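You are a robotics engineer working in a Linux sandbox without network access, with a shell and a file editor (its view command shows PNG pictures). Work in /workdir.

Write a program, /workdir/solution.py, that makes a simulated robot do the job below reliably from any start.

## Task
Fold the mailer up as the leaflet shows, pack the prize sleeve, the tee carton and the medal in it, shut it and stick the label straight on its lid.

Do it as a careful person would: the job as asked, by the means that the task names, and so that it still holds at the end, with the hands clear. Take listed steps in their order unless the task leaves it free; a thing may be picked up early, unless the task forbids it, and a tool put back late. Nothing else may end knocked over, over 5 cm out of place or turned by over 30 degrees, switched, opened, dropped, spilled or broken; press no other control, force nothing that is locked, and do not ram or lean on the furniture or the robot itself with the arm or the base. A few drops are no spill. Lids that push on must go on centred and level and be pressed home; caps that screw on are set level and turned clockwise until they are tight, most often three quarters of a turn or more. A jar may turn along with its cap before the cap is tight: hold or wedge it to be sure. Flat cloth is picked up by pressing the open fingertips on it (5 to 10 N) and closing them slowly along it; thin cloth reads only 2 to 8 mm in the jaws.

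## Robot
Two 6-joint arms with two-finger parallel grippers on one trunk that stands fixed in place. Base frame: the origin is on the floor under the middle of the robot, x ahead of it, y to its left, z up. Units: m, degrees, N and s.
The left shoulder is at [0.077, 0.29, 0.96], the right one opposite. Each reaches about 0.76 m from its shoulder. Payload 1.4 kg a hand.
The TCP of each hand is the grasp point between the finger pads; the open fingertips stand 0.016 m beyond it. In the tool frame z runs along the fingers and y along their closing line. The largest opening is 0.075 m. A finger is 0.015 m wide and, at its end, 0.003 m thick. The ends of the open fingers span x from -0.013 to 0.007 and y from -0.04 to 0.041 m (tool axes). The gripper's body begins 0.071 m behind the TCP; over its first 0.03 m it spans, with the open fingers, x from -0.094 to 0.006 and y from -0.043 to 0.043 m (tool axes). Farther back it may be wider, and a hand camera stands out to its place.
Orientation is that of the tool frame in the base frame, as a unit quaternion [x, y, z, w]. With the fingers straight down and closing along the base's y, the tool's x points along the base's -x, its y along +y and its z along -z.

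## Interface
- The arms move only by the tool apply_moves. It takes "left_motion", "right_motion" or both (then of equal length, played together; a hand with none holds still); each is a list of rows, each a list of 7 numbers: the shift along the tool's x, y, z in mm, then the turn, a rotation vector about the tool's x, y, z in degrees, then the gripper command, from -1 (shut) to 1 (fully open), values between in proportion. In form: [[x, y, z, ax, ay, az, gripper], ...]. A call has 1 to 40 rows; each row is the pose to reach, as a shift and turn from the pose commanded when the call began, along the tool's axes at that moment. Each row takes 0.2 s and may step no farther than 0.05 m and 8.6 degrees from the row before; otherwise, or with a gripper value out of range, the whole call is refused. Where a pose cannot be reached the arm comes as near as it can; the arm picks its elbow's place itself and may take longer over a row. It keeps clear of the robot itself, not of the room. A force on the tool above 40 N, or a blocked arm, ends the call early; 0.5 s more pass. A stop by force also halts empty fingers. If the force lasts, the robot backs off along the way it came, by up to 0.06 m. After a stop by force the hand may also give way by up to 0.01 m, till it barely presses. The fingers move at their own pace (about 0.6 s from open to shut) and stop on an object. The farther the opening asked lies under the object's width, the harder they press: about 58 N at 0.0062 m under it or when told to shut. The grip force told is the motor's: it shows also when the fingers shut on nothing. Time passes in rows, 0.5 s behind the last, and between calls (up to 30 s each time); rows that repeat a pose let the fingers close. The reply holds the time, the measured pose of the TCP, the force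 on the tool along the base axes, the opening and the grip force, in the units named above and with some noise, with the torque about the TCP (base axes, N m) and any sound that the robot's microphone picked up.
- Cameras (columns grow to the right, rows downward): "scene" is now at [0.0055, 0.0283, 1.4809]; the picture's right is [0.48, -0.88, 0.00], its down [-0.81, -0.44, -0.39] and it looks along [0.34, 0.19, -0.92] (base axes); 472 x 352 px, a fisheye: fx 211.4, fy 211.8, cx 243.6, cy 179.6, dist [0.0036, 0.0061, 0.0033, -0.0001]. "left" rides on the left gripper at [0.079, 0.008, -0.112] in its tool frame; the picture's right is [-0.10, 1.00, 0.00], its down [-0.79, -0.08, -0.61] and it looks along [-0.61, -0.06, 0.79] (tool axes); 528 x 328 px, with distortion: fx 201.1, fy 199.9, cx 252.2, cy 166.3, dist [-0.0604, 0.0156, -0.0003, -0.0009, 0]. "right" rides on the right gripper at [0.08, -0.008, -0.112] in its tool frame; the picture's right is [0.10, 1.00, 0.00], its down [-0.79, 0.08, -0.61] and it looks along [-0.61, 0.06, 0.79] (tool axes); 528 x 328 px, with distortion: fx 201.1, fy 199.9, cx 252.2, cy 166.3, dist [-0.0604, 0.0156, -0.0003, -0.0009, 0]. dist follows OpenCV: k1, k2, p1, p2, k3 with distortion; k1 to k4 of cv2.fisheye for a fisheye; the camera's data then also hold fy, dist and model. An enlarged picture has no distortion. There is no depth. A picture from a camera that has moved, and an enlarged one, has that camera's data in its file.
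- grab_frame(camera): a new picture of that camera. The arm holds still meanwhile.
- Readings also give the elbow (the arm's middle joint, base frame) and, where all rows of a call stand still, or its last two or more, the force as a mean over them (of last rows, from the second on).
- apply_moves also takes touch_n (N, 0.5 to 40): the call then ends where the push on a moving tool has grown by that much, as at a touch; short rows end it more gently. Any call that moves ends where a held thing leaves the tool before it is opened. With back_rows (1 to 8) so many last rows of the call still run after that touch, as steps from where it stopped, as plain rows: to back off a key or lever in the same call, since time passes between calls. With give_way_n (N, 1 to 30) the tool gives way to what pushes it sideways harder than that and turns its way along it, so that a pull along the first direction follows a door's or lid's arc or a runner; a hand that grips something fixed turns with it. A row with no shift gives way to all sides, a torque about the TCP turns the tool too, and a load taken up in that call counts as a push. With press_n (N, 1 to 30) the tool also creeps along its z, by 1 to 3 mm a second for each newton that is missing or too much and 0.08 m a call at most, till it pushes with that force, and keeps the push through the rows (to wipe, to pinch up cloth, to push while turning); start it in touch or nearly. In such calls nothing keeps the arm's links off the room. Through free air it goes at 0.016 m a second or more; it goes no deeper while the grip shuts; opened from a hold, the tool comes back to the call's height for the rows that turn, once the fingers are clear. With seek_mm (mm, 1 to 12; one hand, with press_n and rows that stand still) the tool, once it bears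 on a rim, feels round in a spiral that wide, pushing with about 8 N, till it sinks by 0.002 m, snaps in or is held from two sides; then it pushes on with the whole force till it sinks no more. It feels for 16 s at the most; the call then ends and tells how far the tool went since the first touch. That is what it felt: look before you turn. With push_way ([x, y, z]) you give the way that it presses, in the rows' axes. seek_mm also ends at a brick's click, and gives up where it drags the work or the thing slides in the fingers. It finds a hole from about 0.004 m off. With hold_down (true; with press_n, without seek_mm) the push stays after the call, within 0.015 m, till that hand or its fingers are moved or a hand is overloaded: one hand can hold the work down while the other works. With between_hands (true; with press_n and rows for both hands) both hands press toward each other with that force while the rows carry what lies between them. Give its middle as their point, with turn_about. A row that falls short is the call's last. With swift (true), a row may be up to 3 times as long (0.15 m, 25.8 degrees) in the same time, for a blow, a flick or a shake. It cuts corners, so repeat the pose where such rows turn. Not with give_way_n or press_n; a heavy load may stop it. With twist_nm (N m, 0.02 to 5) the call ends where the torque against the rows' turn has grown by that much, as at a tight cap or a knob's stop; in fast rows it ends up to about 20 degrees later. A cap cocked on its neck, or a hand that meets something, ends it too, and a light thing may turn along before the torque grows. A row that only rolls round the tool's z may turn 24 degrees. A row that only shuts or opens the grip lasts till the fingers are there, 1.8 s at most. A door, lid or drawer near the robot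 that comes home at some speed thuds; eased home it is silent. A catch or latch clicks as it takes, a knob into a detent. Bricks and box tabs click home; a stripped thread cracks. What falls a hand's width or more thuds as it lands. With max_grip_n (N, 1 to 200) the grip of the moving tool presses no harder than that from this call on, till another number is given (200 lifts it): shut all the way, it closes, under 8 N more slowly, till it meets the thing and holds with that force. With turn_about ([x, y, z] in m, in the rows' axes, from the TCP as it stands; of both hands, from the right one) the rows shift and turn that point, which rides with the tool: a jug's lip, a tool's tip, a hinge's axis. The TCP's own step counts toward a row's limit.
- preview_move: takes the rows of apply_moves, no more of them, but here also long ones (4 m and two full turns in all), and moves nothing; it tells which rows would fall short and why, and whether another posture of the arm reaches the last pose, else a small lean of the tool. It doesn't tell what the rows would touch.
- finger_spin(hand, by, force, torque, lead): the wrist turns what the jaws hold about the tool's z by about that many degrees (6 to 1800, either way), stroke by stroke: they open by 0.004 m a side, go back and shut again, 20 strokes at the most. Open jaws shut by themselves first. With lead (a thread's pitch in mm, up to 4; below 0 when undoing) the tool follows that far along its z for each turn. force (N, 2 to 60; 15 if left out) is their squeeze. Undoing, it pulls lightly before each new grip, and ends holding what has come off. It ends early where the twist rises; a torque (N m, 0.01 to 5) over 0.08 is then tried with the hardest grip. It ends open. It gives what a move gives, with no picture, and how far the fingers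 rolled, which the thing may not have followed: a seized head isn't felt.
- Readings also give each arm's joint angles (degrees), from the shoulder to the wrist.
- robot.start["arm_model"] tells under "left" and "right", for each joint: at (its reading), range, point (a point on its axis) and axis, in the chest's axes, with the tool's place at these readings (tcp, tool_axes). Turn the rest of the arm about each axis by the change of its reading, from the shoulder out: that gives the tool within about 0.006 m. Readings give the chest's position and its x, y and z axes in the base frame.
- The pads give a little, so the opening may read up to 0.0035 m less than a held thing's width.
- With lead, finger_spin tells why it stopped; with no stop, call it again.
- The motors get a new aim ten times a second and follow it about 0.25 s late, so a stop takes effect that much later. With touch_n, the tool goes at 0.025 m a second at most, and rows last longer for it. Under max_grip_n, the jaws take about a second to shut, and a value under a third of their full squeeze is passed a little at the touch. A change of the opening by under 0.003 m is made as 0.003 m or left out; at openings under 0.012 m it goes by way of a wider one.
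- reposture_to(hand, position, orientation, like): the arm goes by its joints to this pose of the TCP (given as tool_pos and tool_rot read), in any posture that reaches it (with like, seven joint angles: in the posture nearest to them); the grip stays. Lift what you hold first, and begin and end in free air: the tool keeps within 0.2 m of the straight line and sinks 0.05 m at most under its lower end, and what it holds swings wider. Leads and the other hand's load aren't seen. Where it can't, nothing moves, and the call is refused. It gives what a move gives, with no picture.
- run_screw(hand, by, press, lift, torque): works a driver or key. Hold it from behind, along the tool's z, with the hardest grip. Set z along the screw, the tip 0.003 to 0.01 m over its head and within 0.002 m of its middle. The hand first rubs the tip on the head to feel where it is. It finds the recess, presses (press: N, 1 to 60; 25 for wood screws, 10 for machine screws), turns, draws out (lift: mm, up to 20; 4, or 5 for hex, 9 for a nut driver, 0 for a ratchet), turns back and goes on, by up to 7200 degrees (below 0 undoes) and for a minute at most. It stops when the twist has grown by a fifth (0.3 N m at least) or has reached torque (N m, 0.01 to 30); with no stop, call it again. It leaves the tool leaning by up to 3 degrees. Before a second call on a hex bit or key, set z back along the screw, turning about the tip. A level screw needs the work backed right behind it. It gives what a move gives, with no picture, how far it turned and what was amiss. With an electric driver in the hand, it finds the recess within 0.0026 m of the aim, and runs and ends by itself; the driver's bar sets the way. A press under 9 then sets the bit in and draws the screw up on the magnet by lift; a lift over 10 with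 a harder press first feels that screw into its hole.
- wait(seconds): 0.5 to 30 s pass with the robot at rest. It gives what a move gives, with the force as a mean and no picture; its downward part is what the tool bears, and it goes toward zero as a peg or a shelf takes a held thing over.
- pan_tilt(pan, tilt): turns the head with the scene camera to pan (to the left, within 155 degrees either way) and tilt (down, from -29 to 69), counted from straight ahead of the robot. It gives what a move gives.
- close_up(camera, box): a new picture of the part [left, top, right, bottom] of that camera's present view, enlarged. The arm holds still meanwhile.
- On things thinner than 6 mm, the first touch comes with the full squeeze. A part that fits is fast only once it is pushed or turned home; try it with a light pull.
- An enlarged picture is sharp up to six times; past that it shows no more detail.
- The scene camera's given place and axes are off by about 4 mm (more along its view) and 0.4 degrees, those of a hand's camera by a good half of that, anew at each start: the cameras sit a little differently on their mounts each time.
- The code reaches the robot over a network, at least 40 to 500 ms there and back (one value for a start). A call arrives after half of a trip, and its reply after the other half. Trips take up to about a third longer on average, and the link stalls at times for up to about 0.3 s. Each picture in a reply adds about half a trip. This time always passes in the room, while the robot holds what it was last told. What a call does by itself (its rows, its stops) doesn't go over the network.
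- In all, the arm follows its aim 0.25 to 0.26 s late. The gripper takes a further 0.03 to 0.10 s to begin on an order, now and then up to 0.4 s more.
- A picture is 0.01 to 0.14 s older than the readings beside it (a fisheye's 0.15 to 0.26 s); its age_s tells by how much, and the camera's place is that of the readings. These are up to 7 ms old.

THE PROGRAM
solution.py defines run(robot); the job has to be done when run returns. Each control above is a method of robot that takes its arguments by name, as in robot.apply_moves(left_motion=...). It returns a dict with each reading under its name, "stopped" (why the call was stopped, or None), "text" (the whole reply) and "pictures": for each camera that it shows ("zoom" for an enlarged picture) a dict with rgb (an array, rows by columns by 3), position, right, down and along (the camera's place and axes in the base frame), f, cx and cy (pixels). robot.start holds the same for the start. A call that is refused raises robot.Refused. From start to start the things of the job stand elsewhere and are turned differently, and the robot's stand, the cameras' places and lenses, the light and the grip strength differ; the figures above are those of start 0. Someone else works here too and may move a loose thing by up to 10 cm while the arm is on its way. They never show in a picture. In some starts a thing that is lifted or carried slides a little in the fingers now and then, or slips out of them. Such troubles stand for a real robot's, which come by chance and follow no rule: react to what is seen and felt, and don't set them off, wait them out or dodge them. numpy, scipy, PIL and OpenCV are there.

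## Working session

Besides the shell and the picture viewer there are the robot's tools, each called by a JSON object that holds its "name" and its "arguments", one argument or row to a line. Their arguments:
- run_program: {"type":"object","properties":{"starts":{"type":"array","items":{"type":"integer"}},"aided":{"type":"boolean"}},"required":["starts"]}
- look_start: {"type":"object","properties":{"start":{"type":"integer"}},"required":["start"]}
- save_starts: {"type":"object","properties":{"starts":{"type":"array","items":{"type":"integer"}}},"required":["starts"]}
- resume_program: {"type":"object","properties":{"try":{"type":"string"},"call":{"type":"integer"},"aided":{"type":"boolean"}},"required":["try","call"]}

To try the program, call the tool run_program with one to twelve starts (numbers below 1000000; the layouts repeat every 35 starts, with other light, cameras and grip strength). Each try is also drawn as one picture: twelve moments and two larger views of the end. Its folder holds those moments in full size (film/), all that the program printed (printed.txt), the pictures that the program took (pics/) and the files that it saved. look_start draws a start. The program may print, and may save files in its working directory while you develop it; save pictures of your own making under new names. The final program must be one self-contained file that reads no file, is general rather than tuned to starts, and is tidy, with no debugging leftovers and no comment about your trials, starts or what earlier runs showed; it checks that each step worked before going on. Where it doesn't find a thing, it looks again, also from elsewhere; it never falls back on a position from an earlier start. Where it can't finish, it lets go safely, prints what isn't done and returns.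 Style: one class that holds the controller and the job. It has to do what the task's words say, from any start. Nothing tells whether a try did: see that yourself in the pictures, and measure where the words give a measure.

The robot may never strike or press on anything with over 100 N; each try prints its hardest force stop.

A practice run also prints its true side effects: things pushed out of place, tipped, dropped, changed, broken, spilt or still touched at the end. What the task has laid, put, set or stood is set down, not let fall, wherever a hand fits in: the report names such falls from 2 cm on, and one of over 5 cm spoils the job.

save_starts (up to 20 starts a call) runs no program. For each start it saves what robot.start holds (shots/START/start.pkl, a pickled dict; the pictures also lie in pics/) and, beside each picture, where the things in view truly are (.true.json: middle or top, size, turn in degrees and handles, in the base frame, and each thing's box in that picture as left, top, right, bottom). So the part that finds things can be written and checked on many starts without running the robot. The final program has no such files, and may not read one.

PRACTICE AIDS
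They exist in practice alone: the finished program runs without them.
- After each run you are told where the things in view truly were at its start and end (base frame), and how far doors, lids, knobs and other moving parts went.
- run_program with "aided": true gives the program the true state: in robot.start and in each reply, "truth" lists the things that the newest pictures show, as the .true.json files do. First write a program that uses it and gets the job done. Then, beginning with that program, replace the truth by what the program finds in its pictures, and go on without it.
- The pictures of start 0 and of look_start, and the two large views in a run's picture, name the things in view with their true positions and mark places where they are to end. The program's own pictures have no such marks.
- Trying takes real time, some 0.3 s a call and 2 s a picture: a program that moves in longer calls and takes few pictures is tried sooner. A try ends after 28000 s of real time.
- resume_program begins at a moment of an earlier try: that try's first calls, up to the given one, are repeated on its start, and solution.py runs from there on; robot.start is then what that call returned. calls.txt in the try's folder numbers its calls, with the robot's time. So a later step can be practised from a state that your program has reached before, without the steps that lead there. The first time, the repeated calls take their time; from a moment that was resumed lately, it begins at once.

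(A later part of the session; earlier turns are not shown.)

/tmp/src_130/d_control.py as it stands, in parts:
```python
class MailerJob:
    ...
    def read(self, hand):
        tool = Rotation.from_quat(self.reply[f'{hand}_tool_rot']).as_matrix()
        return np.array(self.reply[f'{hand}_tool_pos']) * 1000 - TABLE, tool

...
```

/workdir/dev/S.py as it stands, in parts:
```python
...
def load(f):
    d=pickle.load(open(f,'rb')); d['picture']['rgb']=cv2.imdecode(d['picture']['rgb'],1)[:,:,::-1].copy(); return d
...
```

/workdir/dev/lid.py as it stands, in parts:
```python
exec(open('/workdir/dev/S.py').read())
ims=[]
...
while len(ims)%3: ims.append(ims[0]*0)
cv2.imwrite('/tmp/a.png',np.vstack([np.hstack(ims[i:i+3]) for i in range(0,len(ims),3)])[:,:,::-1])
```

{"name": "run_program", "arguments": {
  "starts": [175,176,177,178,179,180,181,182],
  "aided": true
}}

```text
start 175: the program ran to its end; ended at 1515 s after 578 calls; force stops 0; side effects: none; picture: runs/130_start175/film.png
truly, at the start (base frame, m): mailer middle [0.488, -0.029, 0.741], turned 128.0 degrees; prize sleeve middle [0.713, 0.239, 0.761], turned 170.0 degrees; mailer inside top [0.485, -0.032, 0.743], turned 128.0 degrees; tee carton middle [0.38, 0.276, 0.749], turned 98.0 degrees; medal middle [0.486, -0.264, 0.749], turned 179.0 degrees; label middle [0.644, -0.265, 0.804], turned -62.0 degrees; mailer right inner wall middle [0.38, 0.108, 0.741], turned to -0.0 degrees (shut 90.0, open 0.0); mailer right wall top middle [0.399, 0.083, 0.741], turned to -0.0 degrees (shut 90.0, open 0.0); mailer right outer wall middle [0.419, 0.058, 0.741], turned to -0.0 degrees (shut 90.0, open 0.0); mailer right front ear middle [0.485, 0.097, 0.741], turned to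 -0.0 degrees (shut 90.0, open 0.0); mailer right back ear middle [0.366, 0.003, 0.741], turned to 0.0 degrees (shut 90.0, open 0.0); mailer right lid wing middle [0.31, -0.052, 0.741], turned to 0.0 degrees (shut 90.0, open 0.0); mailer front wall middle [0.549, 0.019, 0.741], turned to 0.0 degrees (shut 90.0, open 0.0); mailer back wall middle [0.427, -0.078, 0.741], turned to -0.0 degrees (shut 90.0, open 0.0); mailer lid middle [0.368, -0.125, 0.741], turned to -0.0 degrees (shut 90.0, open 0.0); mailer tuck flap middle [0.311, -0.169, 0.741], turned to -0.0 degrees (shut 90.0, open 0.0)
truly, at the end (base frame, m): mailer middle [0.388, 0.006, 0.741], turned -91.0 degrees; prize sleeve middle [0.391, 0.042, 0.764], turned 179.0 degrees; mailer inside top [0.392, 0.006, 0.743], turned -91.0 degrees; tee carton middle [0.39, -0.017, 0.752], turned 179.0 degrees; label middle [0.392, -0.013, 0.798], turned -90.0 degrees; mailer left wall top middle [0.389, 0.086, 0.798], turned to 94.7 degrees (shut 90.0, open 0.0); mailer left front ear middle [0.361, 0.087, 0.769], turned to 89.4 degrees (shut 90.0, open 0.0); mailer right wall top middle [0.387, -0.074, 0.798], turned to 94.7 degrees (shut 90.0, open 0.0); mailer left outer wall middle [0.389, 0.09, 0.77], turned to 89.5 degrees (shut 90.0, open 0.0)
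truly, parts that move: mailer right inner wall turns from 90 (shut) to 0 (open) degrees: -0 at the start, -0.2 to 110.8 on the way, 84.5 at the end; mailer right wall top turns from 90 (shut) to 0 (open) degrees: -0 at the start, -0.2 to 98.7 on the way, 94.7 at the end; mailer right outer wall turns from 90 (shut) to 0 (open) degrees: -0 at the start, -2.1 to 90.4 on the way, 89.5 at the end; mailer right front ear turns from 90 (shut) to 0 (open) degrees: -0 at the start, -26 to 144.1 on the way, 89.4 at the end; mailer right back ear turns from 90 (shut) to 0 (open) degrees: 0 at the start, -1.3 to 137.9 on the way, 89.4 at the end; mailer right lid wing turns from 90 (shut) to 0 (open) degrees: 0 at the start, -1 to 145 on the way, 88.9 at the end; mailer front wall turns from 90 (shut) to 0 (open) degrees: 0 at the start, 0 to 147.4 on the way, 89.1 at the end; mailer back wall turns from 90 (shut) to 0 (open) degrees: -0 at the start, -0 to 137.2 on the way, 91.3 at the end
The mailer is folded, packed, shut and labelled.

start 176: the program ran to its end; ended at 1317 s after 554 calls; force stops 0; side effects: none; picture: runs/130_start176/film.png
truly, at the start (base frame, m): mailer middle [0.472, -0.141, 0.741], turned -121.0 degrees; prize sleeve middle [0.574, 0.139, 0.761], turned -54.0 degrees; mailer inside top [0.475, -0.144, 0.743], turned -121.0 degrees; tee carton middle [0.494, 0.311, 0.749], turned 155.0 degrees; medal middle [0.396, -0.404, 0.749], turned -145.0 degrees; label middle [0.596, -0.368, 0.804], turned -115.0 degrees; mailer right front ear middle [0.354, -0.188, 0.741], turned to -0.0 degrees (shut 90.0, open 0.0); mailer left front ear middle [0.46, -0.015, 0.741], turned to -0.0 degrees (shut 90.0, open 0.0); mailer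 front wall middle [0.406, -0.101, 0.741], turned to 0.0 degrees (shut 90.0, open 0.0); mailer right outer wall middle [0.414, -0.237, 0.741], turned to -0.0 degrees (shut 90.0, open 0.0); mailer right wall top middle [0.397, -0.264, 0.741], turned to -0.0 degrees (shut 90.0, open 0.0); mailer right inner wall middle [0.381, -0.291, 0.741], turned to -0.0 degrees (shut 90.0, open 0.0); mailer left outer wall middle [0.531, -0.046, 0.741], turned to -0.0 degrees (shut 90.0, open 0.0); mailer left wall top middle [0.547, -0.019, 0.741], turned to -0.0 degrees (shut 90.0, open 0.0); mailer right back ear middle [0.484, -0.267, 0.741], turned to 0.0 degrees (shut 90.0, open 0.0); mailer left inner wall middle [0.563, 0.008, 0.741], turned to -0.0 degrees (shut 90.0, open 0.0)
truly, at the end (base frame, m): mailer middle [0.391, 0.003, 0.741], turned -91.0 degrees; prize sleeve middle [0.393, 0.037, 0.764], turned -1.0 degrees; mailer inside top [0.395, 0.003, 0.743], turned -91.0 degrees; tee carton middle [0.394, -0.023, 0.752], turned 180.0 degrees; label middle [0.396, -0.015, 0.798], turned -90.0 degrees; mailer left wall top middle [0.391, 0.084, 0.798], turned to 94.7 degrees (shut 90.0, open 0.0); mailer right wall top middle [0.39, -0.077, 0.798], turned to 94.7 degrees (shut 90.0, open 0.0); mailer left front ear middle [0.363, 0.084, 0.769], turned to 89.4 degrees (shut 90.0, open 0.0); mailer right front ear middle [0.361, -0.076, 0.769], turned to 89.4 degrees (shut 90.0, open 0.0); label block middle [0.621, -0.379, 0.772], turned -115.0 degrees; mailer left outer wall middle [0.391, 0.087, 0.77], turned to 89.5 degrees (shut 90.0, open 0.0)
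truly, parts that move: mailer right front ear turns from 90 (shut) to 0 (open) degrees: -0 at the start, -26.8 to 145.4 on the way, 89.4 at the end; mailer left front ear turns from 90 (shut) to 0 (open) degrees: -0 at the start, -26.8 to 144.5 on the way, 89.4 at the end; mailer front wall turns from 90 (shut) to 0 (open) degrees: 0 at the start, 0 to 147.7 on the way, 89.1 at the end; mailer right outer wall turns from 90 (shut) to 0 (open) degrees: -0 at the start, -1.2 to 90.4 on the way, 89.5 at the end; mailer right wall top turns from 90 (shut) to 0 (open) degrees: -0 at the start, -0.2 to 98.6 on the way, 94.7 at the end; mailer right inner wall turns from 90 (shut) to 0 (open) degrees: -0 at the start, -0.1 to 109.7 on the way, 84.5 at the end; mailer left outer wall turns from 90 (shut) to 0 (open) degrees: -0 at the start, -2.8 to 90.4 on the way, 89.5 at the end; mailer left wall top turns from 90 (shut) to 0 (open) degrees: -0 at the start, -0.1 to 98.2 on the way, 94.7 at the end
retry 373 packing the sleeve : the left hand holds 0.0 mm instead of 42 mm
The mailer is folded, packed, shut and labelled.

start 177: the program ran to its end; ended at 1399 s after 552 calls; force stops 0; side effects: none; picture: runs/130_start177/film.png
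truly, at the start (base frame, m): mailer middle [0.343, -0.037, 0.741], turned -121.0 degrees; prize sleeve middle [0.496, 0.195, 0.761], turned 161.0 degrees; mailer inside top [0.347, -0.039, 0.743], turned -121.0 degrees; tee carton middle [0.365, 0.202, 0.749], turned -77.0 degrees; medal middle [0.357, -0.313, 0.749], turned -132.0 degrees; label middle [0.505, -0.273, 0.804], turned -113.0 degrees; mailer right inner wall middle [0.254, -0.187, 0.741], turned to -0.0 degrees (shut 90.0, open 0.0); mailer right wall top middle [0.27, -0.161, 0.741], turned to -0.0 degrees (shut 90.0, open 0.0); mailer right outer wall middle [0.286, -0.133, 0.741], turned to -0.0 degrees (shut 90.0, open 0.0); mailer right back ear middle [0.357, -0.163, 0.741], turned to 0.0 degrees (shut 90.0, open 0.0); mailer right front ear middle [0.226, -0.085, 0.741], turned to -0.0 degrees (shut 90.0, open 0.0); mailer right lid wing middle [0.428, -0.195, 0.741], turned to 0.0 degrees (shut 90.0, open 0.0); mailer back wall middle [0.41, -0.076, 0.741], turned to -0.0 degrees (shut 90.0, open 0.0); mailer front wall middle [0.277, 0.003, 0.741], turned to 0.0 degrees (shut 90.0, open 0.0); mailer lid middle [0.475, -0.115, 0.741], turned to -0.0 degrees (shut 90.0, open 0.0); label block middle [0.531, -0.284, 0.772], turned -113.0 degrees
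truly, at the end (base frame, m): mailer middle [0.408, 0.03, 0.741], turned -84.0 degrees; prize sleeve middle [0.407, 0.065, 0.764], turned -175.0 degrees; tee carton middle [0.415, 0.005, 0.752], turned 5.0 degrees; label middle [0.417, 0.016, 0.798], turned -83.0 degrees; label block middle [0.531, -0.283, 0.772], turned -113.0 degrees; mailer left wall top middle [0.401, 0.11, 0.798], turned to 94.7 degrees (shut 90.0, open 0.0); mailer left front ear middle [0.373, 0.107, 0.769], turned to 89.4 degrees (shut 90.0, open 0.0); mailer left outer wall middle [0.4, 0.113, 0.77], turned to 89.5 degrees (shut 90.0, open 0.0); mailer left inner wall middle [0.401, 0.106, 0.77], turned to 84.5 degrees (shut 90.0, open 0.0); mailer left lid wing middle [0.403, 0.102, 0.776], turned to 88.9 degrees (shut 90.0, open 0.0)
truly, parts that move: mailer right inner wall turns from 90 (shut) to 0 (open) degrees: -0 at the start, -0 to 110.7 on the way, 84.6 at the end; mailer right wall top turns from 90 (shut) to 0 (open) degrees: -0 at the start, -0.2 to 98.8 on the way, 94.7 at the end; mailer right outer wall turns from 90 (shut) to 0 (open) degrees: -0 at the start, -1.1 to 90.4 on the way, 89.5 at the end; mailer right back ear turns from 90 (shut) to 0 (open) degrees: 0 at the start, -1.3 to 137.3 on the way, 89.4 at the end; mailer right front ear turns from 90 (shut) to 0 (open) degrees: -0 at the start, -25.2 to 144.8 on the way, 89.4 at the end; mailer right lid wing turns from 90 (shut) to 0 (open) degrees: 0 at the start, -0.5 to 145 on the way, 88.9 at the end; mailer back wall turns from 90 (shut) to 0 (open) degrees: -0 at the start, -0 to 137.2 on the way, 91.3 at the end; mailer front wall turns from 90 (shut) to 0 (open) degrees: 0 at the start, 0 to 147.2 on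 the way, 89.1 at the end
retry 409 packing the tee carton : the tee carton slid in the jaws
The mailer is folded, packed, shut and labelled.

start 178: the program ran to its end; ended at 1083 s after 480 calls; force stops 0; side effects: none; picture: runs/130_start178/film.png
truly, at the start (base frame, m): mailer middle [0.353, -0.045, 0.741], turned -68.0 degrees; prize sleeve middle [0.523, 0.247, 0.761], turned -86.0 degrees; mailer inside top [0.357, -0.043, 0.743], turned -68.0 degrees; tee carton middle [0.343, 0.263, 0.749], turned 36.0 degrees; medal middle [0.25, -0.315, 0.749], turned -64.0 degrees; label middle [0.401, -0.306, 0.804], turned -83.0 degrees; mailer right front ear middle [0.321, -0.167, 0.741], turned to -0.0 degrees (shut 90.0, open 0.0); mailer right wall top middle [0.407, -0.178, 0.741], turned to -0.0 degrees (shut 90.0, open 0.0); mailer right outer wall middle [0.395, -0.148, 0.741], turned to -0.0 degrees (shut 90.0, open 0.0); mailer right inner wall middle [0.419, -0.207, 0.741], turned to -0.0 degrees (shut 90.0, open 0.0); label block middle [0.429, -0.303, 0.772], turned -83.0 degrees; mailer front wall middle [0.282, -0.074, 0.741], turned to 0.0 degrees (shut 90.0, open 0.0); mailer right back ear middle [0.462, -0.11, 0.741], turned to 0.0 degrees (shut 90.0, open 0.0); mailer left wall top middle [0.299, 0.088, 0.741], turned to -0.0 degrees (shut 90.0, open 0.0); mailer left inner wall middle [0.287, 0.117, 0.741], turned to -0.0 degrees (shut 90.0, open 0.0); mailer left outer wall middle [0.311, 0.059, 0.741], turned to -0.0 degrees (shut 90.0, open 0.0)
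truly, at the end (base frame, m): mailer middle [0.462, 0.003, 0.741], turned -60.0 degrees; prize sleeve middle [0.469, -0.008, 0.78], turned 30.0 degrees; mailer inside top [0.465, 0.005, 0.743], turned -60.0 degrees; tee carton middle [0.436, 0.03, 0.752], turned 29.0 degrees; medal middle [0.338, -0.438, 0.749], turned -30.0 degrees; label middle [0.401, -0.306, 0.804], turned -83.0 degrees; label block middle [0.429, -0.303, 0.772], turned -83.0 degrees; mailer left lid wing middle [0.463, 0.111, 0.846], turned to -0.6 degrees (shut 90.0, open 0.0)
truly, parts that move: mailer right front ear turns from 90 (shut) to 0 (open) degrees: -0 at the start, -23.7 to 144.4 on the way, 89.4 at the end; mailer right wall top turns from 90 (shut) to 0 (open) degrees: -0 at the start, -0.2 to 98.2 on the way, 83.3 at the end; mailer right outer wall turns from 90 (shut) to 0 (open) degrees: -0 at the start, -2.5 to 90.4 on the way, 89.5 at the end; mailer right inner wall turns from 90 (shut) to 0 (open) degrees: -0 at the start, -0 to 110.9 on the way, 95.9 at the end; mailer front wall turns from 90 (shut) to 0 (open) degrees: 0 at the start, 0 to 146.6 on the way, 88.4 at the end; mailer right back ear turns from 90 (shut) to 0 (open) degrees: 0 at the start, -1.3 to 137.4 on the way, 89.4 at the end; mailer left wall top turns from 90 (shut) to 0 (open) degrees: -0 at the start, -0 to 102.3 on the way, 86.6 at the end; mailer left inner wall turns from 90 (shut) to 0 (open) degrees: -0 at the start, -0 to 108.9 on the way, 92.7 at the end
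retry 435 packing the tee carton : the tee carton is not in its place
retry 446 packing the tee carton : a move was cut short (stopped in row 6 (left hand): the force on the tool change
retry 458 packing the tee carton : the tee carton was moved
retry 468 packing the tee carton : the tee carton was moved
retry 478 packing the tee carton : the tee carton was moved
Gave up packing the tee carton: the tee carton was moved. Not done: packing the tee carton, packing the medal, folding the left wing, folding the right wing, folding the flap, shutting the lid, laying the label on, pressing the label down.

start 179: the program ran to its end; ended at 27 s after 53 calls; force stops 0; side effects: none; picture: runs/130_start179/film.png
truly, at the start (base frame, m): mailer middle [0.458, 0.077, 0.741], turned -84.0 degrees; prize sleeve middle [0.502, 0.413, 0.761], turned -88.0 degrees; mailer inside top [0.462, 0.077, 0.743], turned -84.0 degrees; tee carton middle [0.37, 0.348, 0.749], turned -21.0 degrees; medal middle [0.412, -0.292, 0.749], turned -82.0 degrees; label middle [0.573, -0.186, 0.804], turned -121.0 degrees; mailer right front ear middle [0.393, -0.031, 0.741], turned to -0.0 degrees (shut 90.0, open 0.0); mailer left front ear middle [0.372, 0.17, 0.741], turned to -0.0 degrees (shut 90.0, open 0.0); mailer right inner wall middle [0.476, -0.097, 0.741], turned to -0.0 degrees (shut 90.0, open 0.0); mailer right wall top middle [0.472, -0.066, 0.741], turned to -0.0 degrees (shut 90.0, open 0.0); mailer right outer wall middle [0.469, -0.034, 0.741], turned to -0.0 degrees (shut 90.0, open 0.0); mailer front wall middle [0.381, 0.069, 0.741], turned to 0.0 degrees (shut 90.0, open 0.0); mailer left outer wall middle [0.446, 0.188, 0.741], turned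 to -0.0 degrees (shut 90.0, open 0.0); mailer left wall top middle [0.443, 0.22, 0.741], turned to -0.0 degrees (shut 90.0, open 0.0); mailer left inner wall middle [0.44, 0.251, 0.741], turned to -0.0 degrees (shut 90.0, open 0.0); mailer right back ear middle [0.544, -0.016, 0.741], turned to 0.0 degrees (shut 90.0, open 0.0)
truly, at the end (base frame, m): mailer middle [0.458, 0.077, 0.741], turned -84.0 degrees; prize sleeve middle [0.502, 0.413, 0.761], turned -88.0 degrees; mailer inside top [0.462, 0.077, 0.743], turned -84.0 degrees; tee carton middle [0.37, 0.348, 0.749], turned -21.0 degrees; medal middle [0.412, -0.292, 0.749], turned -82.0 degrees; label middle [0.573, -0.186, 0.804], turned -121.0 degrees; mailer left inner wall middle [0.44, 0.251, 0.741], turned to -0.0 degrees (shut 90.0, open 0.0); mailer left front ear middle [0.372, 0.17, 0.741], turned to -0.0 degrees (shut 90.0, open 0.0); mailer left wall top middle [0.443, 0.22, 0.741], turned to -0.0 degrees (shut 90.0, open 0.0); mailer left outer wall middle [0.446, 0.188, 0.741], turned to -0.0 degrees (shut 90.0, open 0.0)
truly, parts that move: mailer right front ear turns from 90 (shut) to 0 (open) degrees: -0 at the start, -0 to -0 on the way, -0 at the end; mailer left front ear turns from 90 (shut) to 0 (open) degrees: -0 at the start, -0 to -0 on the way, -0 at the end; mailer right inner wall turns from 90 (shut) to 0 (open) degrees: -0 at the start, -0 to -0 on the way, -0 at the end; mailer right wall top turns from 90 (shut) to 0 (open) degrees: -0 at the start, -0 to -0 on the way, -0 at the end; mailer right outer wall turns from 90 (shut) to 0 (open) degrees: -0 at the start, -0 to -0 on the way, -0 at the end; mailer front wall turns from 90 (shut) to 0 (open) degrees: 0 at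 the start, 0 to 0 on the way, 0 at the end; mailer left outer wall turns from 90 (shut) to 0 (open) degrees: -0 at the start, -0 to -0 on the way, -0 at the end; mailer left wall top turns from 90 (shut) to 0 (open) degrees: -0 at the start, -0 to -0 on the way, -0 at the end
retry 17 finding the things : the tee carton was not found
retry 26 finding the things : the tee carton was not found
retry 35 finding the things : the tee carton was not found
retry 44 finding the things : the tee carton was not found
retry 53 finding the things : the tee carton was not found
Gave up finding the things: the tee carton was not found. Not done: finding the things, calibrating the left arm, calibrating the right arm, folding the front wall, bending a back ear, folding the back wall, folding the left ears, folding the right ears, folding the left side wall, folding the right side wall, packing the sleeve, packing the tee carton, packing the medal, folding the left wing, folding the right wing, folding the flap, shutting the lid, laying the label on, pressing the label down.

start 180: the program ran to its end; ended at 1536 s after 553 calls; force stops 0; side effects: none; picture: runs/130_start180/film.png
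truly, at the start (base frame, m): mailer middle [0.444, -0.029, 0.741], turned -118.0 degrees; prize sleeve middle [0.468, 0.28, 0.761], turned 95.0 degrees; mailer inside top [0.447, -0.03, 0.743], turned -118.0 degrees; tee carton middle [0.581, 0.204, 0.749], turned 141.0 degrees; medal middle [0.439, -0.367, 0.749], turned 32.0 degrees; label middle [0.519, -0.357, 0.804], turned -74.0 degrees; mailer left front ear middle [0.423, 0.096, 0.741], turned to -0.0 degrees (shut 90.0, open 0.0); mailer front wall middle [0.375, 0.007, 0.741], turned to 0.0 degrees (shut 90.0, open 0.0); mailer right front ear middle [0.329, -0.083, 0.741], turned to -0.0 degrees (shut 90.0, open 0.0); mailer right inner wall middle [0.362, -0.183, 0.741], turned to -0.0 degrees (shut 90.0, open 0.0); mailer right wall top middle [0.377, -0.156, 0.741], turned to -0.0 degrees (shut 90.0, open 0.0); mailer right outer wall middle [0.391, -0.128, 0.741], turned to -0.0 degrees (shut 90.0, open 0.0); mailer left outer wall middle [0.496, 0.071, 0.741], turned to -0.0 degrees (shut 90.0, open 0.0); mailer left wall top middle [0.511, 0.099, 0.741], turned to -0.0 degrees (shut 90.0, open 0.0); mailer right back ear middle [0.464, -0.153, 0.741], turned to 0.0 degrees (shut 90.0, open 0.0); mailer left inner wall middle [0.525, 0.126, 0.741], turned to -0.0 degrees (shut 90.0, open 0.0)
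truly, at the end (base frame, m): mailer middle [0.402, 0.023, 0.741], turned -87.0 degrees; prize sleeve middle [0.402, 0.062, 0.764], turned -179.0 degrees; tee carton middle [0.405, 0.001, 0.752], turned -177.0 degrees; label middle [0.411, 0.003, 0.798], turned -87.0 degrees; label block middle [0.546, -0.349, 0.772], turned -74.0 degrees; mailer left wall top middle [0.398, 0.103, 0.798], turned to 94.7 degrees (shut 90.0, open 0.0); mailer left front ear middle [0.37, 0.101, 0.769], turned to 89.4 degrees (shut 90.0, open 0.0); mailer left outer wall middle [0.398, 0.106, 0.77], turned to 89.5 degrees (shut 90.0, open 0.0); mailer left inner wall middle [0.399, 0.099, 0.77], turned to 84.5 degrees (shut 90.0, open 0.0)
truly, parts that move: mailer left front ear turns from 90 (shut) to 0 (open) degrees: -0 at the start, -25.8 to 145.2 on the way, 89.4 at the end; mailer front wall turns from 90 (shut) to 0 (open) degrees: 0 at the start, 0 to 147.4 on the way, 89.1 at the end; mailer right front ear turns from 90 (shut) to 0 (open) degrees: -0 at the start, -25.8 to 144.7 on the way, 89.4 at the end; mailer right inner wall turns from 90 (shut) to 0 (open) degrees: -0 at the start, -0.1 to 105 on the way, 84.5 at the end; mailer right wall top turns from 90 (shut) to 0 (open) degrees: -0 at the start, -0.2 to 99.2 on the way, 94.7 at the end; mailer right outer wall turns from 90 (shut) to 0 (open) degrees: -0 at the start, -1.4 to 90.4 on the way, 89.5 at the end; mailer left outer wall turns from 90 (shut) to 0 (open) degrees: -0 at the start, -3.1 to 90.4 on the way, 89.5 at the end; mailer left wall top turns from 90 (shut) to 0 (open) degrees: -0 at the start, -0 to 94.9 on the way, 94.7 at the end
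retry 89 folding the front wall : the left hand holds 0.0 mm instead of 39 mm
retry 102 folding the front wall : the left hand holds 0.0 mm instead of 39 mm
retry 119 folding the front wall : the left hand holds 0.0 mm instead of 39 mm
The mailer is folded, packed, shut and labelled.

start 181: the program ran to its end; ended at 1385 s after 538 calls; force stops 0; side effects: none; picture: runs/130_start181/film.png
truly, at the start (base frame, m): mailer middle [0.338, -0.056, 0.741], turned -104.0 degrees; prize sleeve middle [0.489, 0.182, 0.761], turned 120.0 degrees; mailer inside top [0.342, -0.057, 0.743], turned -104.0 degrees; tee carton middle [0.308, 0.23, 0.749], turned -32.0 degrees; medal middle [0.355, -0.381, 0.749], turned -11.0 degrees; label middle [0.586, -0.265, 0.804], turned -62.0 degrees; mailer right inner wall middle [0.296, -0.226, 0.741], turned to -0.0 degrees (shut 90.0, open 0.0); mailer right wall top middle [0.303, -0.196, 0.741], turned to -0.0 degrees (shut 90.0, open 0.0); mailer right outer wall middle [0.311, -0.165, 0.741], turned to -0.0 degrees (shut 90.0, open 0.0); mailer right back ear middle [0.387, -0.173, 0.741], turned to 0.0 degrees (shut 90.0, open 0.0); mailer right front ear middle [0.24, -0.136, 0.741], turned to -0.0 degrees (shut 90.0, open 0.0); mailer right lid wing middle [0.465, -0.183, 0.741], turned to 0.0 degrees (shut 90.0, open 0.0); mailer left front ear middle [0.289, 0.06, 0.741], turned to -0.0 degrees (shut 90.0, open 0.0); mailer back wall middle [0.414, -0.075, 0.741], turned to -0.0 degrees (shut 90.0, open 0.0); mailer front wall middle [0.263, -0.037, 0.741], turned to 0.0 degrees (shut 90.0, open 0.0); mailer left outer wall middle [0.366, 0.052, 0.741], turned to -0.0 degrees (shut 90.0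, open 0.0)
truly, at the end (base frame, m): mailer middle [0.414, 0.045, 0.741], turned -81.0 degrees; prize sleeve middle [0.41, 0.081, 0.764], turned -171.0 degrees; tee carton middle [0.421, 0.022, 0.752], turned 9.0 degrees; label middle [0.422, 0.025, 0.798], turned -81.0 degrees; mailer left wall top middle [0.401, 0.124, 0.798], turned to 94.7 degrees (shut 90.0, open 0.0); mailer left front ear middle [0.374, 0.12, 0.769], turned to 89.4 degrees (shut 90.0, open 0.0); mailer left outer wall middle [0.401, 0.128, 0.77], turned to 89.5 degrees (shut 90.0, open 0.0); mailer left inner wall middle [0.402, 0.121, 0.77], turned to 84.5 degrees (shut 90.0, open 0.0); mailer left lid wing middle [0.404, 0.117, 0.776], turned to 88.9 degrees (shut 90.0, open 0.0)
truly, parts that move: mailer right inner wall turns from 90 (shut) to 0 (open) degrees: -0 at the start, -0.2 to 110.6 on the way, 84.5 at the end; mailer right wall top turns from 90 (shut) to 0 (open) degrees: -0 at the start, -0.2 to 98.7 on the way, 94.7 at the end; mailer right outer wall turns from 90 (shut) to 0 (open) degrees: -0 at the start, -0.6 to 90.4 on the way, 89.5 at the end; mailer right back ear turns from 90 (shut) to 0 (open) degrees: 0 at the start, -1.3 to 136.9 on the way, 89.4 at the end; mailer right front ear turns from 90 (shut) to 0 (open) degrees: -0 at the start, -25.7 to 144.9 on the way, 89.4 at the end; mailer right lid wing turns from 90 (shut) to 0 (open) degrees: 0 at the start, 0 to 144.4 on the way, 88.9 at the end; mailer left front ear turns from 90 (shut) to 0 (open) degrees: -0 at the start, -25.7 to 145.2 on the way, 89.4 at the end; mailer back wall turns from 90 (shut) to 0 (open) degrees: -0 at the start, -0 to 137 on the way, 91.3 at the end
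retry 370 packing the sleeve : the left hand holds 0.0 mm instead of 42 mm
The mailer is folded, packed, shut and labelled.

start 182: the program ran to its end; ended at 1191 s after 512 calls; force stops 0; side effects: none; picture: runs/130_start182/film.png
truly, at the start (base frame, m): mailer middle [0.384, -0.1, 0.741], turned -99.0 degrees; prize sleeve middle [0.421, 0.264, 0.761], turned 2.0 degrees; mailer inside top [0.388, -0.1, 0.743], turned -99.0 degrees; tee carton middle [0.637, 0.115, 0.749], turned -128.0 degrees; medal middle [0.36, -0.384, 0.749], turned -53.0 degrees; label middle [0.59, -0.313, 0.804], turned -78.0 degrees; mailer right wall top middle [0.362, -0.242, 0.741], turned to -0.0 degrees (shut 90.0, open 0.0); mailer right inner wall middle [0.357, -0.273, 0.741], turned to -0.0 degrees (shut 90.0, open 0.0); mailer right outer wall middle [0.367, -0.211, 0.741], turned to -0.0 degrees (shut 90.0, open 0.0); mailer right front ear middle [0.294, -0.188, 0.741], turned to -0.0 degrees (shut 90.0, open 0.0); mailer right back ear middle [0.444, -0.211, 0.741], turned to 0.0 degrees (shut 90.0, open 0.0); mailer front wall middle [0.308, -0.088, 0.741], turned to 0.0 degrees (shut 90.0, open 0.0); mailer back wall middle [0.461, -0.112, 0.741], turned to -0.0 degrees (shut 90.0, open 0.0); mailer right lid wing middle [0.522, -0.215, 0.741], turned to 0.0 degrees (shut 90.0, open 0.0); mailer lid middle [0.536, -0.123, 0.741], turned to -0.0 degrees (shut 90.0, open 0.0); mailer left front ear middle [0.325, 0.012, 0.741], turned to -0.0 degrees (shut 90.0, open 0.0)
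truly, at the end (base frame, m): mailer middle [0.409, 0.018, 0.741], turned -92.0 degrees; prize sleeve middle [0.413, 0.053, 0.764], turned -2.0 degrees; label middle [0.414, 0.0, 0.798], turned -92.0 degrees; mailer left wall top middle [0.412, 0.098, 0.798], turned to 94.7 degrees (shut 90.0, open 0.0); mailer left front ear middle [0.384, 0.099, 0.769], turned to 89.4 degrees (shut 90.0, open 0.0); mailer left outer wall middle [0.412, 0.102, 0.77], turned to 89.5 degrees (shut 90.0, open 0.0)
truly, parts that move: mailer right wall top turns from 90 (shut) to 0 (open) degrees: -0 at the start, -0.2 to 98.5 on the way, 94.7 at the end; mailer right inner wall turns from 90 (shut) to 0 (open) degrees: -0 at the start, -0 to 109.9 on the way, 84.5 at the end; mailer right outer wall turns from 90 (shut) to 0 (open) degrees: -0 at the start, -0.9 to 90.4 on the way, 89.5 at the end; mailer right front ear turns from 90 (shut) to 0 (open) degrees: -0 at the start, -26.5 to 144.6 on the way, 89.4 at the end; mailer right back ear turns from 90 (shut) to 0 (open) degrees: 0 at the start, -1.4 to 137.5 on the way, 89.4 at the end; mailer front wall turns from 90 (shut) to 0 (open) degrees: 0 at the start, 0 to 147.6 on the way, 89.1 at the end; mailer back wall turns from 90 (shut) to 0 (open) degrees: -0 at the start, -0.1 to 137.2 on the way, 91.3 at the end; mailer right lid wing turns from 90 (shut) to 0 (open) degrees: 0 at the start, -1.5 to 144.7 on the way, 88.9 at the end
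The mailer is folded, packed, shut and labelled.
```

```bash
cd /workdir; grep -n "STEP" runs/130_start178/log.txt | sed -n '9,12p' | cut -c1-60; awk '/STEP 8 /{p=1} p' runs/130_start178/log.txt | grep -v "left the tool" | cut -c1-215 | head -60
```

```text
69:[274 660s] == STEP 8 folding the left side wall
82:[329 787s] == STEP 9 folding the right side wall
94:[386 930s] == STEP 10 packing the sleeve
106:[407 962s] == STEP 11 packing the tee carton
[274 660s] == STEP 8 folding the left side wall
[279 670s] grip fold_side>take>clamp>check_grip right 2.5
[280 673s] grip fold_side>carry>check_grip right 2.5
[282 674s] watch [405.8 100.8 -89.8] m0.94 err [ 2.8 -5.2  0.2] tilt 0 F=88 B=79 Ri=4(0) Lfe=88 Rfe=86 Lbe=82 Rbe=81
[293 699s] watch [405.4 100.6 -89.6] m0.94 err [ 2.4 -5.4  0.4] tilt 0 F=88 B=79 Li=8 Ri=4(0) Lfe=88 Rfe=86 Lbe=82 Rbe=81 Lw=-4
[298 710s] grip fold_side>crease_side>lift>clamp>check_grip left 2.3
[301 718s] grip fold_side>crease_side>regrip>clamp>check_grip left 2.3
[309 741s] watch [406.5 100.1 -90.3] m0.95 err [ 3.5 -5.9 -0.3] tilt 0 F=87 B=78 Lo=22 Lt=55(58) Li=13(7) Lfe=87 Rfe=86 Lbe=81 Rbe=82
[313 749s] grip fold_side>take>clamp>check_grip right 2.0
[315 751s] watch [406.5 100.3 -90.1] m0.92 err [ 2.5 -5.7 -0.1] tilt 0 F=87 B=89 Lo=23 Lt=55 Li=11 Lfe=87 Rfe=86 Lbe=81 Rbe=82
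[322 772s] grip fold_side>latch_side>clamp>check_grip left 8.6
[323 774s]   ! fold_side>latch_side>move heard: click
[329 787s] watch [403.   92.1 -93.3] m0.91 err [ 3.  -5.9 -0.3] tilt 0 F=89 B=90 Lo=88 Lt=85 Li=95 Lfe=87(89) Rfe=84 Lbe=81(89) Rbe=80
[329 787s] == STEP 9 folding the right side wall
[334 797s] grip fold_side>take>clamp>check_grip left 2.6
[335 799s] grip fold_side>carry>check_grip left 2.6
[337 800s] watch [403.   95.8 -91.3] m0.84 err [ 3.  -5.2  0.7] tilt 2 F=87(90) B=90 Lo=88 Lt=85 Li=95 Lfe=87(89) Rfe=83 Lbe=81(89) Rbe=79
[348 826s] watch [402.6  95.7 -91.5] m0.94 err [ 2.6 -5.3  0.5] tilt 0 F=87 B=90 Lo=88 Lt=85 Li=95 Ri=5 Lfe=87(89) Rfe=83 Lbe=81(89) Rbe=80
[359 852s] watch [402.4  95.8 -91.4] m0.95 err [ 3.4 -5.2 -0.4] tilt 0 F=87 B=90 Lo=88 Lt=85 Li=95 Ri=10 Lfe=87(89) Rfe=84 Lbe=81(89) Rbe=79
[364 866s] grip fold_side>crease_side>lift>clamp>check_grip right 2.3
[366 872s] grip fold_side>crease_side>regrip>clamp>check_grip right 2.2
[372 890s] watch [403.   97.1 -90.9] m0.95 err [ 3.  -4.9  0.1] tilt 0 F=87 B=90 Lo=88 Ro=28 Lt=85 Rt=55 Li=95 Ri=10 Lfe=87(89) Rfe=85 Lbe=81(89) Rbe=83
[379 913s] grip fold_side>latch_side>clamp>check_grip right 8.6
[380 916s]   ! fold_side>latch_side>move heard: click
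[386 930s] watch [397.9  98.3 -90.3] m0.92 err [ 2.9 -5.7 -0.3] tilt 0 F=88 B=90 Lo=89 Ro=88 Lt=85 Rt=85 Li=95 Ri=95 Lfe=87 Rfe=85 Lbe=81(89) Rbe=83
[386 930s] == STEP 10 packing the sleeve
[387 930s] watch [397.5  98.2 -90.3] m0.91 err [ 2.5 -5.8 -0.3] tilt 0 F=88 B=91 Lo=89 Ro=87 Lt=84 Rt=85 Li=95 Ri=95 Lfe=87 Rfe=85 Lbe=81(89) Rbe=82
[390 930s] measure sleeve scene [ 573.8  377.2 -119.7] err [ 1.8 -5.8  0.3]
[392 936s] measure sleeve left [ 573.9  376.7 -120.5] err [ 1.9 -6.3 -0.5]
[394 944s] grip pack>pick>clamp>check_grip left 42.4
[395 944s] sight sleeve 120.12772722019187 
[397 947s] grip pack>check_grip left 42.4
[398 947s] sight sleeve 116.80039161287255 -3.327335607319327
[400 950s] watch [397.7  98.1 -90.7] m0.84 err [ 2.7 -5.9 -0.7] tilt 0 F=88 B=90 Lo=89 Ro=87 Lt=84 Rt=84 Li=95 Ri=95 Lfe=87 Rfe=85(89) Lbe=81 Rbe=81
[401 954s] grip pack>set_down>check_grip left 42.4
[405 962s] watch [407.5 125.8 -95.5] m0.82 err [ 2.5 -5.2  0.5] tilt 0 F=88 B=90 Lo=89 Ro=88 Lt=84 Rt=84 Li=95 Ri=95 Lfe=87 Rfe=84 Lbe=81 Rbe=84
[407 962s] measure sleeve scene None 
[407 962s] == STEP 11 packing the tee carton
[408 962s] watch [407.9 126.1 -95.5] m0.85 err [ 2.9 -4.9  0.5] tilt 0 F=88 B=90 Lo=89 Ro=87 Lt=84 Rt=84 Li=95 Ri=95 Lfe=88 Rfe=85 Lbe=81 Rbe=84
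[414 973s] grip pack>stage>take>clamp>check_grip left 9.0
[415 975s] grip pack>stage>carry>check_grip left 9.0
[418 980s] watch [403.7 101.9 -90.5] m0.88 err [ 2.7 -5.1  0.5] tilt 0 F=88 B=90 Lo=89 Ro=87 Lt=84 Rt=84 Li=95 Ri=95 Lfe=88 Rfe=85 Lbe=81 Rbe=84
[419 980s] measure tee carton scene [416.9 456.  -59.8] err [ 1.9 -6.   0.2]
[421 983s] measure tee carton left [417.7 456.7 -60.5] err [ 2.7 -5.3 -0.5]
[423 991s] grip pack>pick>clamp>check_grip left 39.1
[424 991s] sight tee carton 133.64726821269 
[426 994s] grip pack>check_grip left 39.1
[427 994s] sight tee carton 131.03992553006617 -2.6073426826238233
[429 997s] watch [405.7  48.1 -79.6] m0.83 err [ 3.7 -4.9  0.4] tilt 0 F=88 B=90 Lo=89 Ro=89 Lt=84 Rt=83 Li=95 Ri=95 Lfe=88 Rfe=85(89) Lbe=81 Rbe=84
[430 1002s] grip pack>set_down>check_grip left 39.0
[434 1011s] watch [434.9 -10.5 -69.9] m0.77 err [ 2.9 -3.5  0.1] tilt 0 F=87 B=90 Lo=89 Ro=88 Lt=84 Rt=83 Li=95 Ri=94 Lfe=88 Rfe=84 Lbe=80 Rbe=84
[435 1011s] FAILED packing the tee carton : the tee carton is not in its place / None []
[435 1011s] == STEP 11 packing the tee carton
[436 1011s] watch [435.3 -10.2 -69.8] m0.75 err [ 3.3 -3.2  0.2] tilt 0 F=87 B=90 Lo=87 Ro=88 Lt=87 Rt=82 Li=99 Ri=94 Lfe=89 Rfe=84 Lbe=81 Rbe=84
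[440 1011s] measure tee carton scene [417.2  17.7 -71.7] err [ 5.2 -6.3 -0.7]
[440 1011s] SHIFT tee carton [417.2  17.7 -71.7]
[441 1011s] measure tee carton scene [417.2  17.6 -71.5] err [ 5.2 -6.4 -0.5]
[444 1021s] measure tee carton left None 
[446 1025s]   ! pack>stage>clear_way>shift>pick>move stopped in row 6 (left hand): the force on the tool changed by as much as was asked; the commanded pose now lies on the row's line, as far along as the tool got
[446 1025s] FAILED packing the tee carton : a move was cut short (stopped in row 6 (left hand): the force on the tool changed by as much as was asked; the commanded pose now lies on the row's li / None ['stage', 'cl
```

```bash
cd /workdir; head -12 runs/130_start179/log.txt | cut -c1-160; sed -n '/def measure/,/def watch(/p;/def find(/,/def find_block/p' src/f_look.py | head -70
```

```text
[6 13s] == STEP 0 finding the things
[10 14s] watch [454.4  69.5 -83.9] m0.80 err [-3.6 -7.5  0.1] tilt 0 
[13 14s] measure sleeve scene [ 496.9  403.6 -178.2] err [-5.1 -9.4 -0.2]
[15 14s] measure tee carton scene None 
[17 14s] measure tee carton scene None 
[17 14s] FAILED finding the things : the tee carton was not found / None ['find']
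[17 14s] == STEP 0 finding the things
[20 18s] watch [454.2  69.6 -84. ] m0.79 err [-3.8 -7.4 -0. ] tilt 0 
[22 18s] measure sleeve scene [ 497.2  403.9 -178.4] err [-4.8 -9.1 -0.4]
[24 18s] measure tee carton scene None 
[26 18s] measure tee carton scene None 
[26 18s] FAILED finding the things : the tee carton was not found / None ['find']
    def measure(self, name, near, source='scene', swing=90, **lie):
        """The place of a prize or the label near a spot, or None."""
        solids = partial(thing_solids, name, **lie)
        view = self.view(source, outline_points(solids(near)), 50)
        if name in PRIZES:  # the front wall hides a part of what lies in the box
            view.seen[render(view, mailer_solids(self.box, self.folds, ['front']), 1) > 0] = 0
        colour = colour_map(view, name)
        place = search(view, colour, solids, near, near[2] + np.arange(-swing, swing, 6), 2)
        place, covariance, matched = fit(view, colour, solids, place, (10, 10, 10), (5, 3, 2))
        shown = np.sum(render(view, solids(place), 1) * (view.seen - 0.4)) > 0
        return place if shown and matched > 0.55 and np.diag(covariance).max() < 2 else None

    def find(self, name):
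    def find(self, name):
        """Measure a thing where it was; else look over the whole table, at last with the hands out of the way."""
        """Measure a thing where it was; else look over the whole table, at last with the hands out of the way."""
        for attempt in range(name not in self.things, 3):
        for attempt in range(name not in self.things, 3):
            near = self.things.get(name)
            near = self.things.get(name)
            if attempt:
            if attempt:
                self.park(*HANDS[:2 * attempt - 2])
                self.park(*HANDS[:2 * attempt - 2])
                view = self.overview()
                view = self.overview()
                near = search(view, colour_map(view, name), lambda place: thing_solids(name, place), MIDDLE, range(-180, 0, 20), 2)
                near = search(view, colour_map(view, name), lambda place: thing_solids(name, place), MIDDLE, range(-180, 0, 20), 2)
            place = self.measure(name, near)
            place = self.measure(name, near)
            if place is not None:
            if place is not None:
                self.things[name] = place
                self.things[name] = place
                return place
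                return place
        raise RuntimeError(f'the {name} was not found')
        raise RuntimeError(f'the {name} was not found')


    def find_block(self):
    def find_block(self):
        """Measure the label and the block that it lies on; the label's free end is its frame's -y."""
        if 'block' in self.things:
            self.things['label'] = np.r_[to_world(self.things['block'], -BLOCK_BEHIND_LABEL)[:2], self.things['block'][2]]
        try:
            label = self.find('label')
        finally:
            self.things.pop('label', None)
        label[2] = wrap(label[2] + 90, 180) - 90
        self.things['block'] = np.r_[to_world(label, BLOCK_BEHIND_LABEL)[:2], label[2]]
        return label

    def watch(self, doubts=None):
```

```bash
cd /workdir; sed -n '/def seated/,/def fold_wing/p' src/i_steps.py; sed -n '/def carry/,$p' src/h_hands.py; awk '$1>=397 && $1<=404 || $1>=426 && $1<=433' runs/130_start178/moves.txt | cut -c1-200; cat > dev/pics.py <<'E'
exec(open('/workdir/dev/S.py').read())
r=sys.argv[1]; ims=[]
for n in sys.argv[2:]:
    r,n=n.split(':') if ':' in n else (r,n)
    d=load(f'/workdir/runs/{r.replace("_","_start")}/p_{int(n):04d}.pkl'); im=cv2.resize(d['picture']['rgb'],(400,280),interpolation=cv2.INTER_AREA); cv2.putText(im,n,(4,16),0,0.6,(255,255,0),2); ims.append(im)
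while len(ims)%4: ims.append(ims[0]*0)
cv2.imwrite('/tmp/a.png',np.vstack([np.hstack(ims[i:i+4]) for i in range(0,len(ims),4)])[:,:,::-1])
E
python3 dev/pics.py 130_178 400 405 418 429 434 130_179:14 15 13
```

```text
    def seated(self, name):
        """Whether a prize lies in its place; the tall sleeve must also leave room for the others and for the flap."""
        self.watch()
        seat = np.r_[to_world(self.box, SEATS[name])[:2], self.box[2]]
        if missing(self.view('scene', [seat * (1, 1, 0)], 110), name, seat, SEATS[name][2]):
            return False
        place = self.measure(name, seat, base=CARD) if name == 'sleeve' else None
        if place is None:
            return True
        corners = to_local(self.box, outline_points(thing_solids(name, place)))
        return corners[:, 0].max() < 2 and corners[:, 1].min() > -45

    def pack(self, name):
        if not self.seated(name):
            self.stage('packing')
            _, hand, lean, frame = self.prize_grip(name, self.find(name), [30], {**self.things, 'open box': self.box})
            path = packing(name, hand)
            self.travel(hand, path[0], load=self.pick(name, hand, lean, frame))
            self.check_grip(hand, SIZES[name][0] - 1)
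            if self.sight_in_jaws(hand, name) < self.sighted - 8:
                self.set_down(name, hand, [shifted(path[0], -low * Z) for low in (20, 33)], self.box, 20)
                raise RuntimeError(f'the {name} slid in the jaws')
            self.move(hand, *path[1:3], step=35, hold=1)
            with suppress(RuntimeError):
                self.watch()
            self.set_down(name, hand, path[3:], self.box, 7)
            if not self.seated(name):
                raise RuntimeError(f'the {name} is not in its place')
        self.packed.append(name)

    def fold_wing(self, hand):
    def carry(self, hand, poses, station):
        """Slide the mailer to a station by a panel in the jaws, while the hand goes through the poses."""
        places = self.way(self.box, self.stations[station], self.folds)
        count, thickness = max(len(places), len(poses)), self.width(hand)
        aims = [placed(hand, poses[(i + 1) * (len(poses) - 1) // count], places[(i + 1) * (len(places) - 1) // count]) for i in range(count)]
        self.send(self.rows_for({hand: aims}, 14, 5), hold=2)
        self.box = self.stations[station].copy()
        self.check_grip(hand, max(thickness, CARD))

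    def at_station(self, station):
        here, there = self.fitness(station, [self.box, self.stations[station]])
        far = self.apart(self.box, self.stations[station])
        return far < 12 or (far < 45 and here > there - 3.5)

    def stage(self, station):
        """Bring the mailer to a station, with the prizes out of the way."""
        self.clear_way(station)
        for _ in range(12):
            if self.at_station(station):
                return
            places = self.way(self.box, self.stations[station], self.folds)
            if self.folds['front'] < 45:
                self.push(places)
            else:
                pose, thickness, newtons = (HOLD_SIDE, 9, 20) if self.folds['right inner'] > 60 else (HOLD_FRONT, CARD, FIRM)
                hand = max(HANDS, key=lambda hand: self.ease(hand, [pose], places, self.things).min())
                self.take(hand, pose, 46 - 2 * thickness, thickness=thickness, newtons=newtons)
                self.carry(hand, [pose], station)
                self.release(hand, 26, 25, 60)
            self.watch()
        raise RuntimeError('the mailer could not be slid into place')

    def prize_grip(self, name, place, leans, things):
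        """The easiest way to take a prize at a place: its ease, the hand, the lean and the prize's frame."""
        frames = np.add(place, np.outer(range(0, 360, 90 if name == 'medal' else 180), Z))
        things, ways = {other: at for other, at in things.items() if other != name}, []
        for hand, lean in product(HANDS, leans):
            pose = shifted(on_prize(name, lean), width=SIZES[name][0] + 24)
            ease = self.ease(hand, [pose, shifted(pose, 25 * Z, 52)], frames, things)
            ways.append((ease.max() - abs(lean - 30) / 30 - SIDE[hand] * place[1] / 1000, hand, lean, frames[ease.argmax()]))
        return max(ways, key=lambda way: way[0])

    def pick(self, name, hand, lean, frame):
        """Lift a prize a little, or out of the box; gives its outline in tool axes."""
        pose = on_prize(name, lean)
        ready = shifted(pose, width=SIZES[name][0] + 24)
        self.travel(hand, shifted(ready, 25 * Z, 52), frame)
        seen = self.measure(name, frame, hand)
        if seen is not None and norm(seen[:2] - frame[:2]) < 14:
            frame = np.r_[(frame[:2] + seen[:2]) / 2, frame[2]]
        elif seen is not None or missing(self.view('scene', [frame * (1, 1, 0)], 90), name, frame):
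            raise RuntimeError(f'the {name} was moved')
        self.awkward.add(name)  # unless the hand gets down to it
        self.move(hand, shifted(ready, 30 * Z), ready, place=frame, step=15, hold=1, touch_n=12)
        self.awkward.remove(name)
        self.clamp(hand, pose, SIZES[name][0] - 1, GENTLE, frame)
        self.sighted = self.sight_in_jaws(hand, name)
        self.move(hand, shifted(pose, (25 if norm(frame[:2] - self.box[:2]) > 110 else 76) * Z), place=frame)
        del self.things[name]
        tcp, tool = placed(hand, pose, frame)[:2]
        return (outline_points(thing_solids(name, frame), 30) * (1, 1, 0) - tcp) @ tool

    def set_down(self, name, hand, poses, place, slack):
        """Take a prize through the poses, set it down at the last one and let go."""
        self.move(hand, *poses[:-1], place=place, step=10, hold=1)
        self.check_grip(hand, SIZES[name][0] - 1)
        self.move(hand, shifted(poses[-1], force=down(1.5)), place=place, step=4, hold=2)
        self.release(hand, self.width(hand) + slack, 8, 80)

    def shift(self, name, used):
        """Put a prize on a free spot, from which it is easily packed."""
        leans = [lean for lean in (0, 15, 30, 45, 58) if lean < 41 + on_prize(name).at[2]]  # the camera must clear the table
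        _, hand, lean, frame = self.prize_grip(name, self.find(name), leans, self.things)
        view = self.overview()
        bare = distance_transform_edt(colour_map(view, 'table') * view.seen + render(view, thing_solids(name, frame), 1) > 0.5)
        spots = np.array(list(product(range(240, 640, 20), range(-560, 561, 20), (-120, -90, -60))), float)
        spots = spots[sample(view, bare, spots) * view.pitch > 55]
        things = {other: at for other, at in self.things.items() if other != name}
        poses = [shifted(on_prize(name, angle), by, width=75) for angle in (lean, 30) for by in (0, (0, -20, 65))]
        gaps = np.array([np.min(cuboid_distance(spot, SIZES[name], used[:, :3]) - used[:, 3]) for spot in spots])
        gaps = np.minimum(gaps - 10, self.room(spots * (1, 1, 0), things) - 65)
        ease = np.minimum(self.ease(hand, poses, spots, dict(things, **{'open box': self.stations['packing']})), gaps / 2)
        spot = spots[np.argmax(ease - self.apart(spots, frame) / 200)]
        self.travel(hand, shifted(on_prize(name, lean), 25 * Z), spot, self.pick(name, hand, lean, frame))
        self.things[name] = spot
        self.set_down(name, hand, [shifted(on_prize(name, lean), up * Z) for up in (8, 0)], spot, 20)
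        self.watch()

    def clear_way(self, station):
        """Move those prizes that lie where the work goes on from this station, or that are awkward to pack."""
        loose = [name for name in PRIZES if name not in self.packed]
        view = self.overview()
        for name in loose:
            if name not in self.things or missing(view, name, self.things[name]):
                self.find(name)
        used = self.used_space(station)
        for name in sorted(loose, key=lambda name: self.things[name][0]):
            place, things = self.things[name], {**self.things, 'open box': self.stations['packing']}
            if np.min(cuboid_distance(place, SIZES[name], used[:, :3]) - used[:, 3]) < (10 if station == 'front' else 0) \
                    or name in self.awkward or self.prize_grip(name, place, [30], things)[0] < 3:
                self.shift(name, used)

397 pack>travel l tip [215.8 -35.4  60.6] lag [-3.1  0.9 -1.2] w 42.4 F [ 0. -0. -1.]
399 pack>move l tip [  5.  -34.1 100. ] lag [-1.9  5.1 -2.9] w 42.4 F [-1.  1.  0.]
401 pack>set_down>move l tip [22.6 20.3 53.1] lag [13.4 -8.1 12.9] w 42.4 F [ 0. -0.  3.]
402 pack>set_down>move l tip [21.7 20.  50.3] lag [11.1 -8.8 21.1] w 42.6 F [-5.  0. 14.]
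403 pack>set_down>release>draw_off l tip [ 33.    2.8 114.6] lag [-1.1  2.1 -1. ] w 49.7 F [-0. -1. -1.]
404 pack>set_down>release>park>travel l tip [ 354.9 -173.1  217.9] lag [ 4.   5.1 -2.1] w 74.6 F [-1. -2. -1.]
426 pack>travel l tip [215.8 -31.9  37.5] lag [-0.8  1.  -2.4] w 39.1 F [ 2.  0. -1.]
428 pack>move l tip [-20.4 -35.4  81.1] lag [-4.4  5.5  0.1] w 39.1 F [ 0.  1. -0.]
430 pack>set_down>move l tip [-36.4   5.5  34.2] lag [ 7.6 -8.5 18.2] w 39.0 F [-2.  0.  5.]
431 pack>set_down>move l tip [-41.3   7.1  28.4] lag [  9.9 -12.8  21.3] w 39.0 F [-1.  0.  8.]
432 pack>set_down>release>draw_off l tip [-24.4  -4.6  92.8] lag [ 0.   1.7 -0.8] w 46.0 F [-2.  2. -0.]
433 pack>set_down>release>park>travel l tip [ 429.1 -100.5  218.9] lag [ 4.7  2.2 -1.1] w 75.0 F [0. 0. 1.]
```

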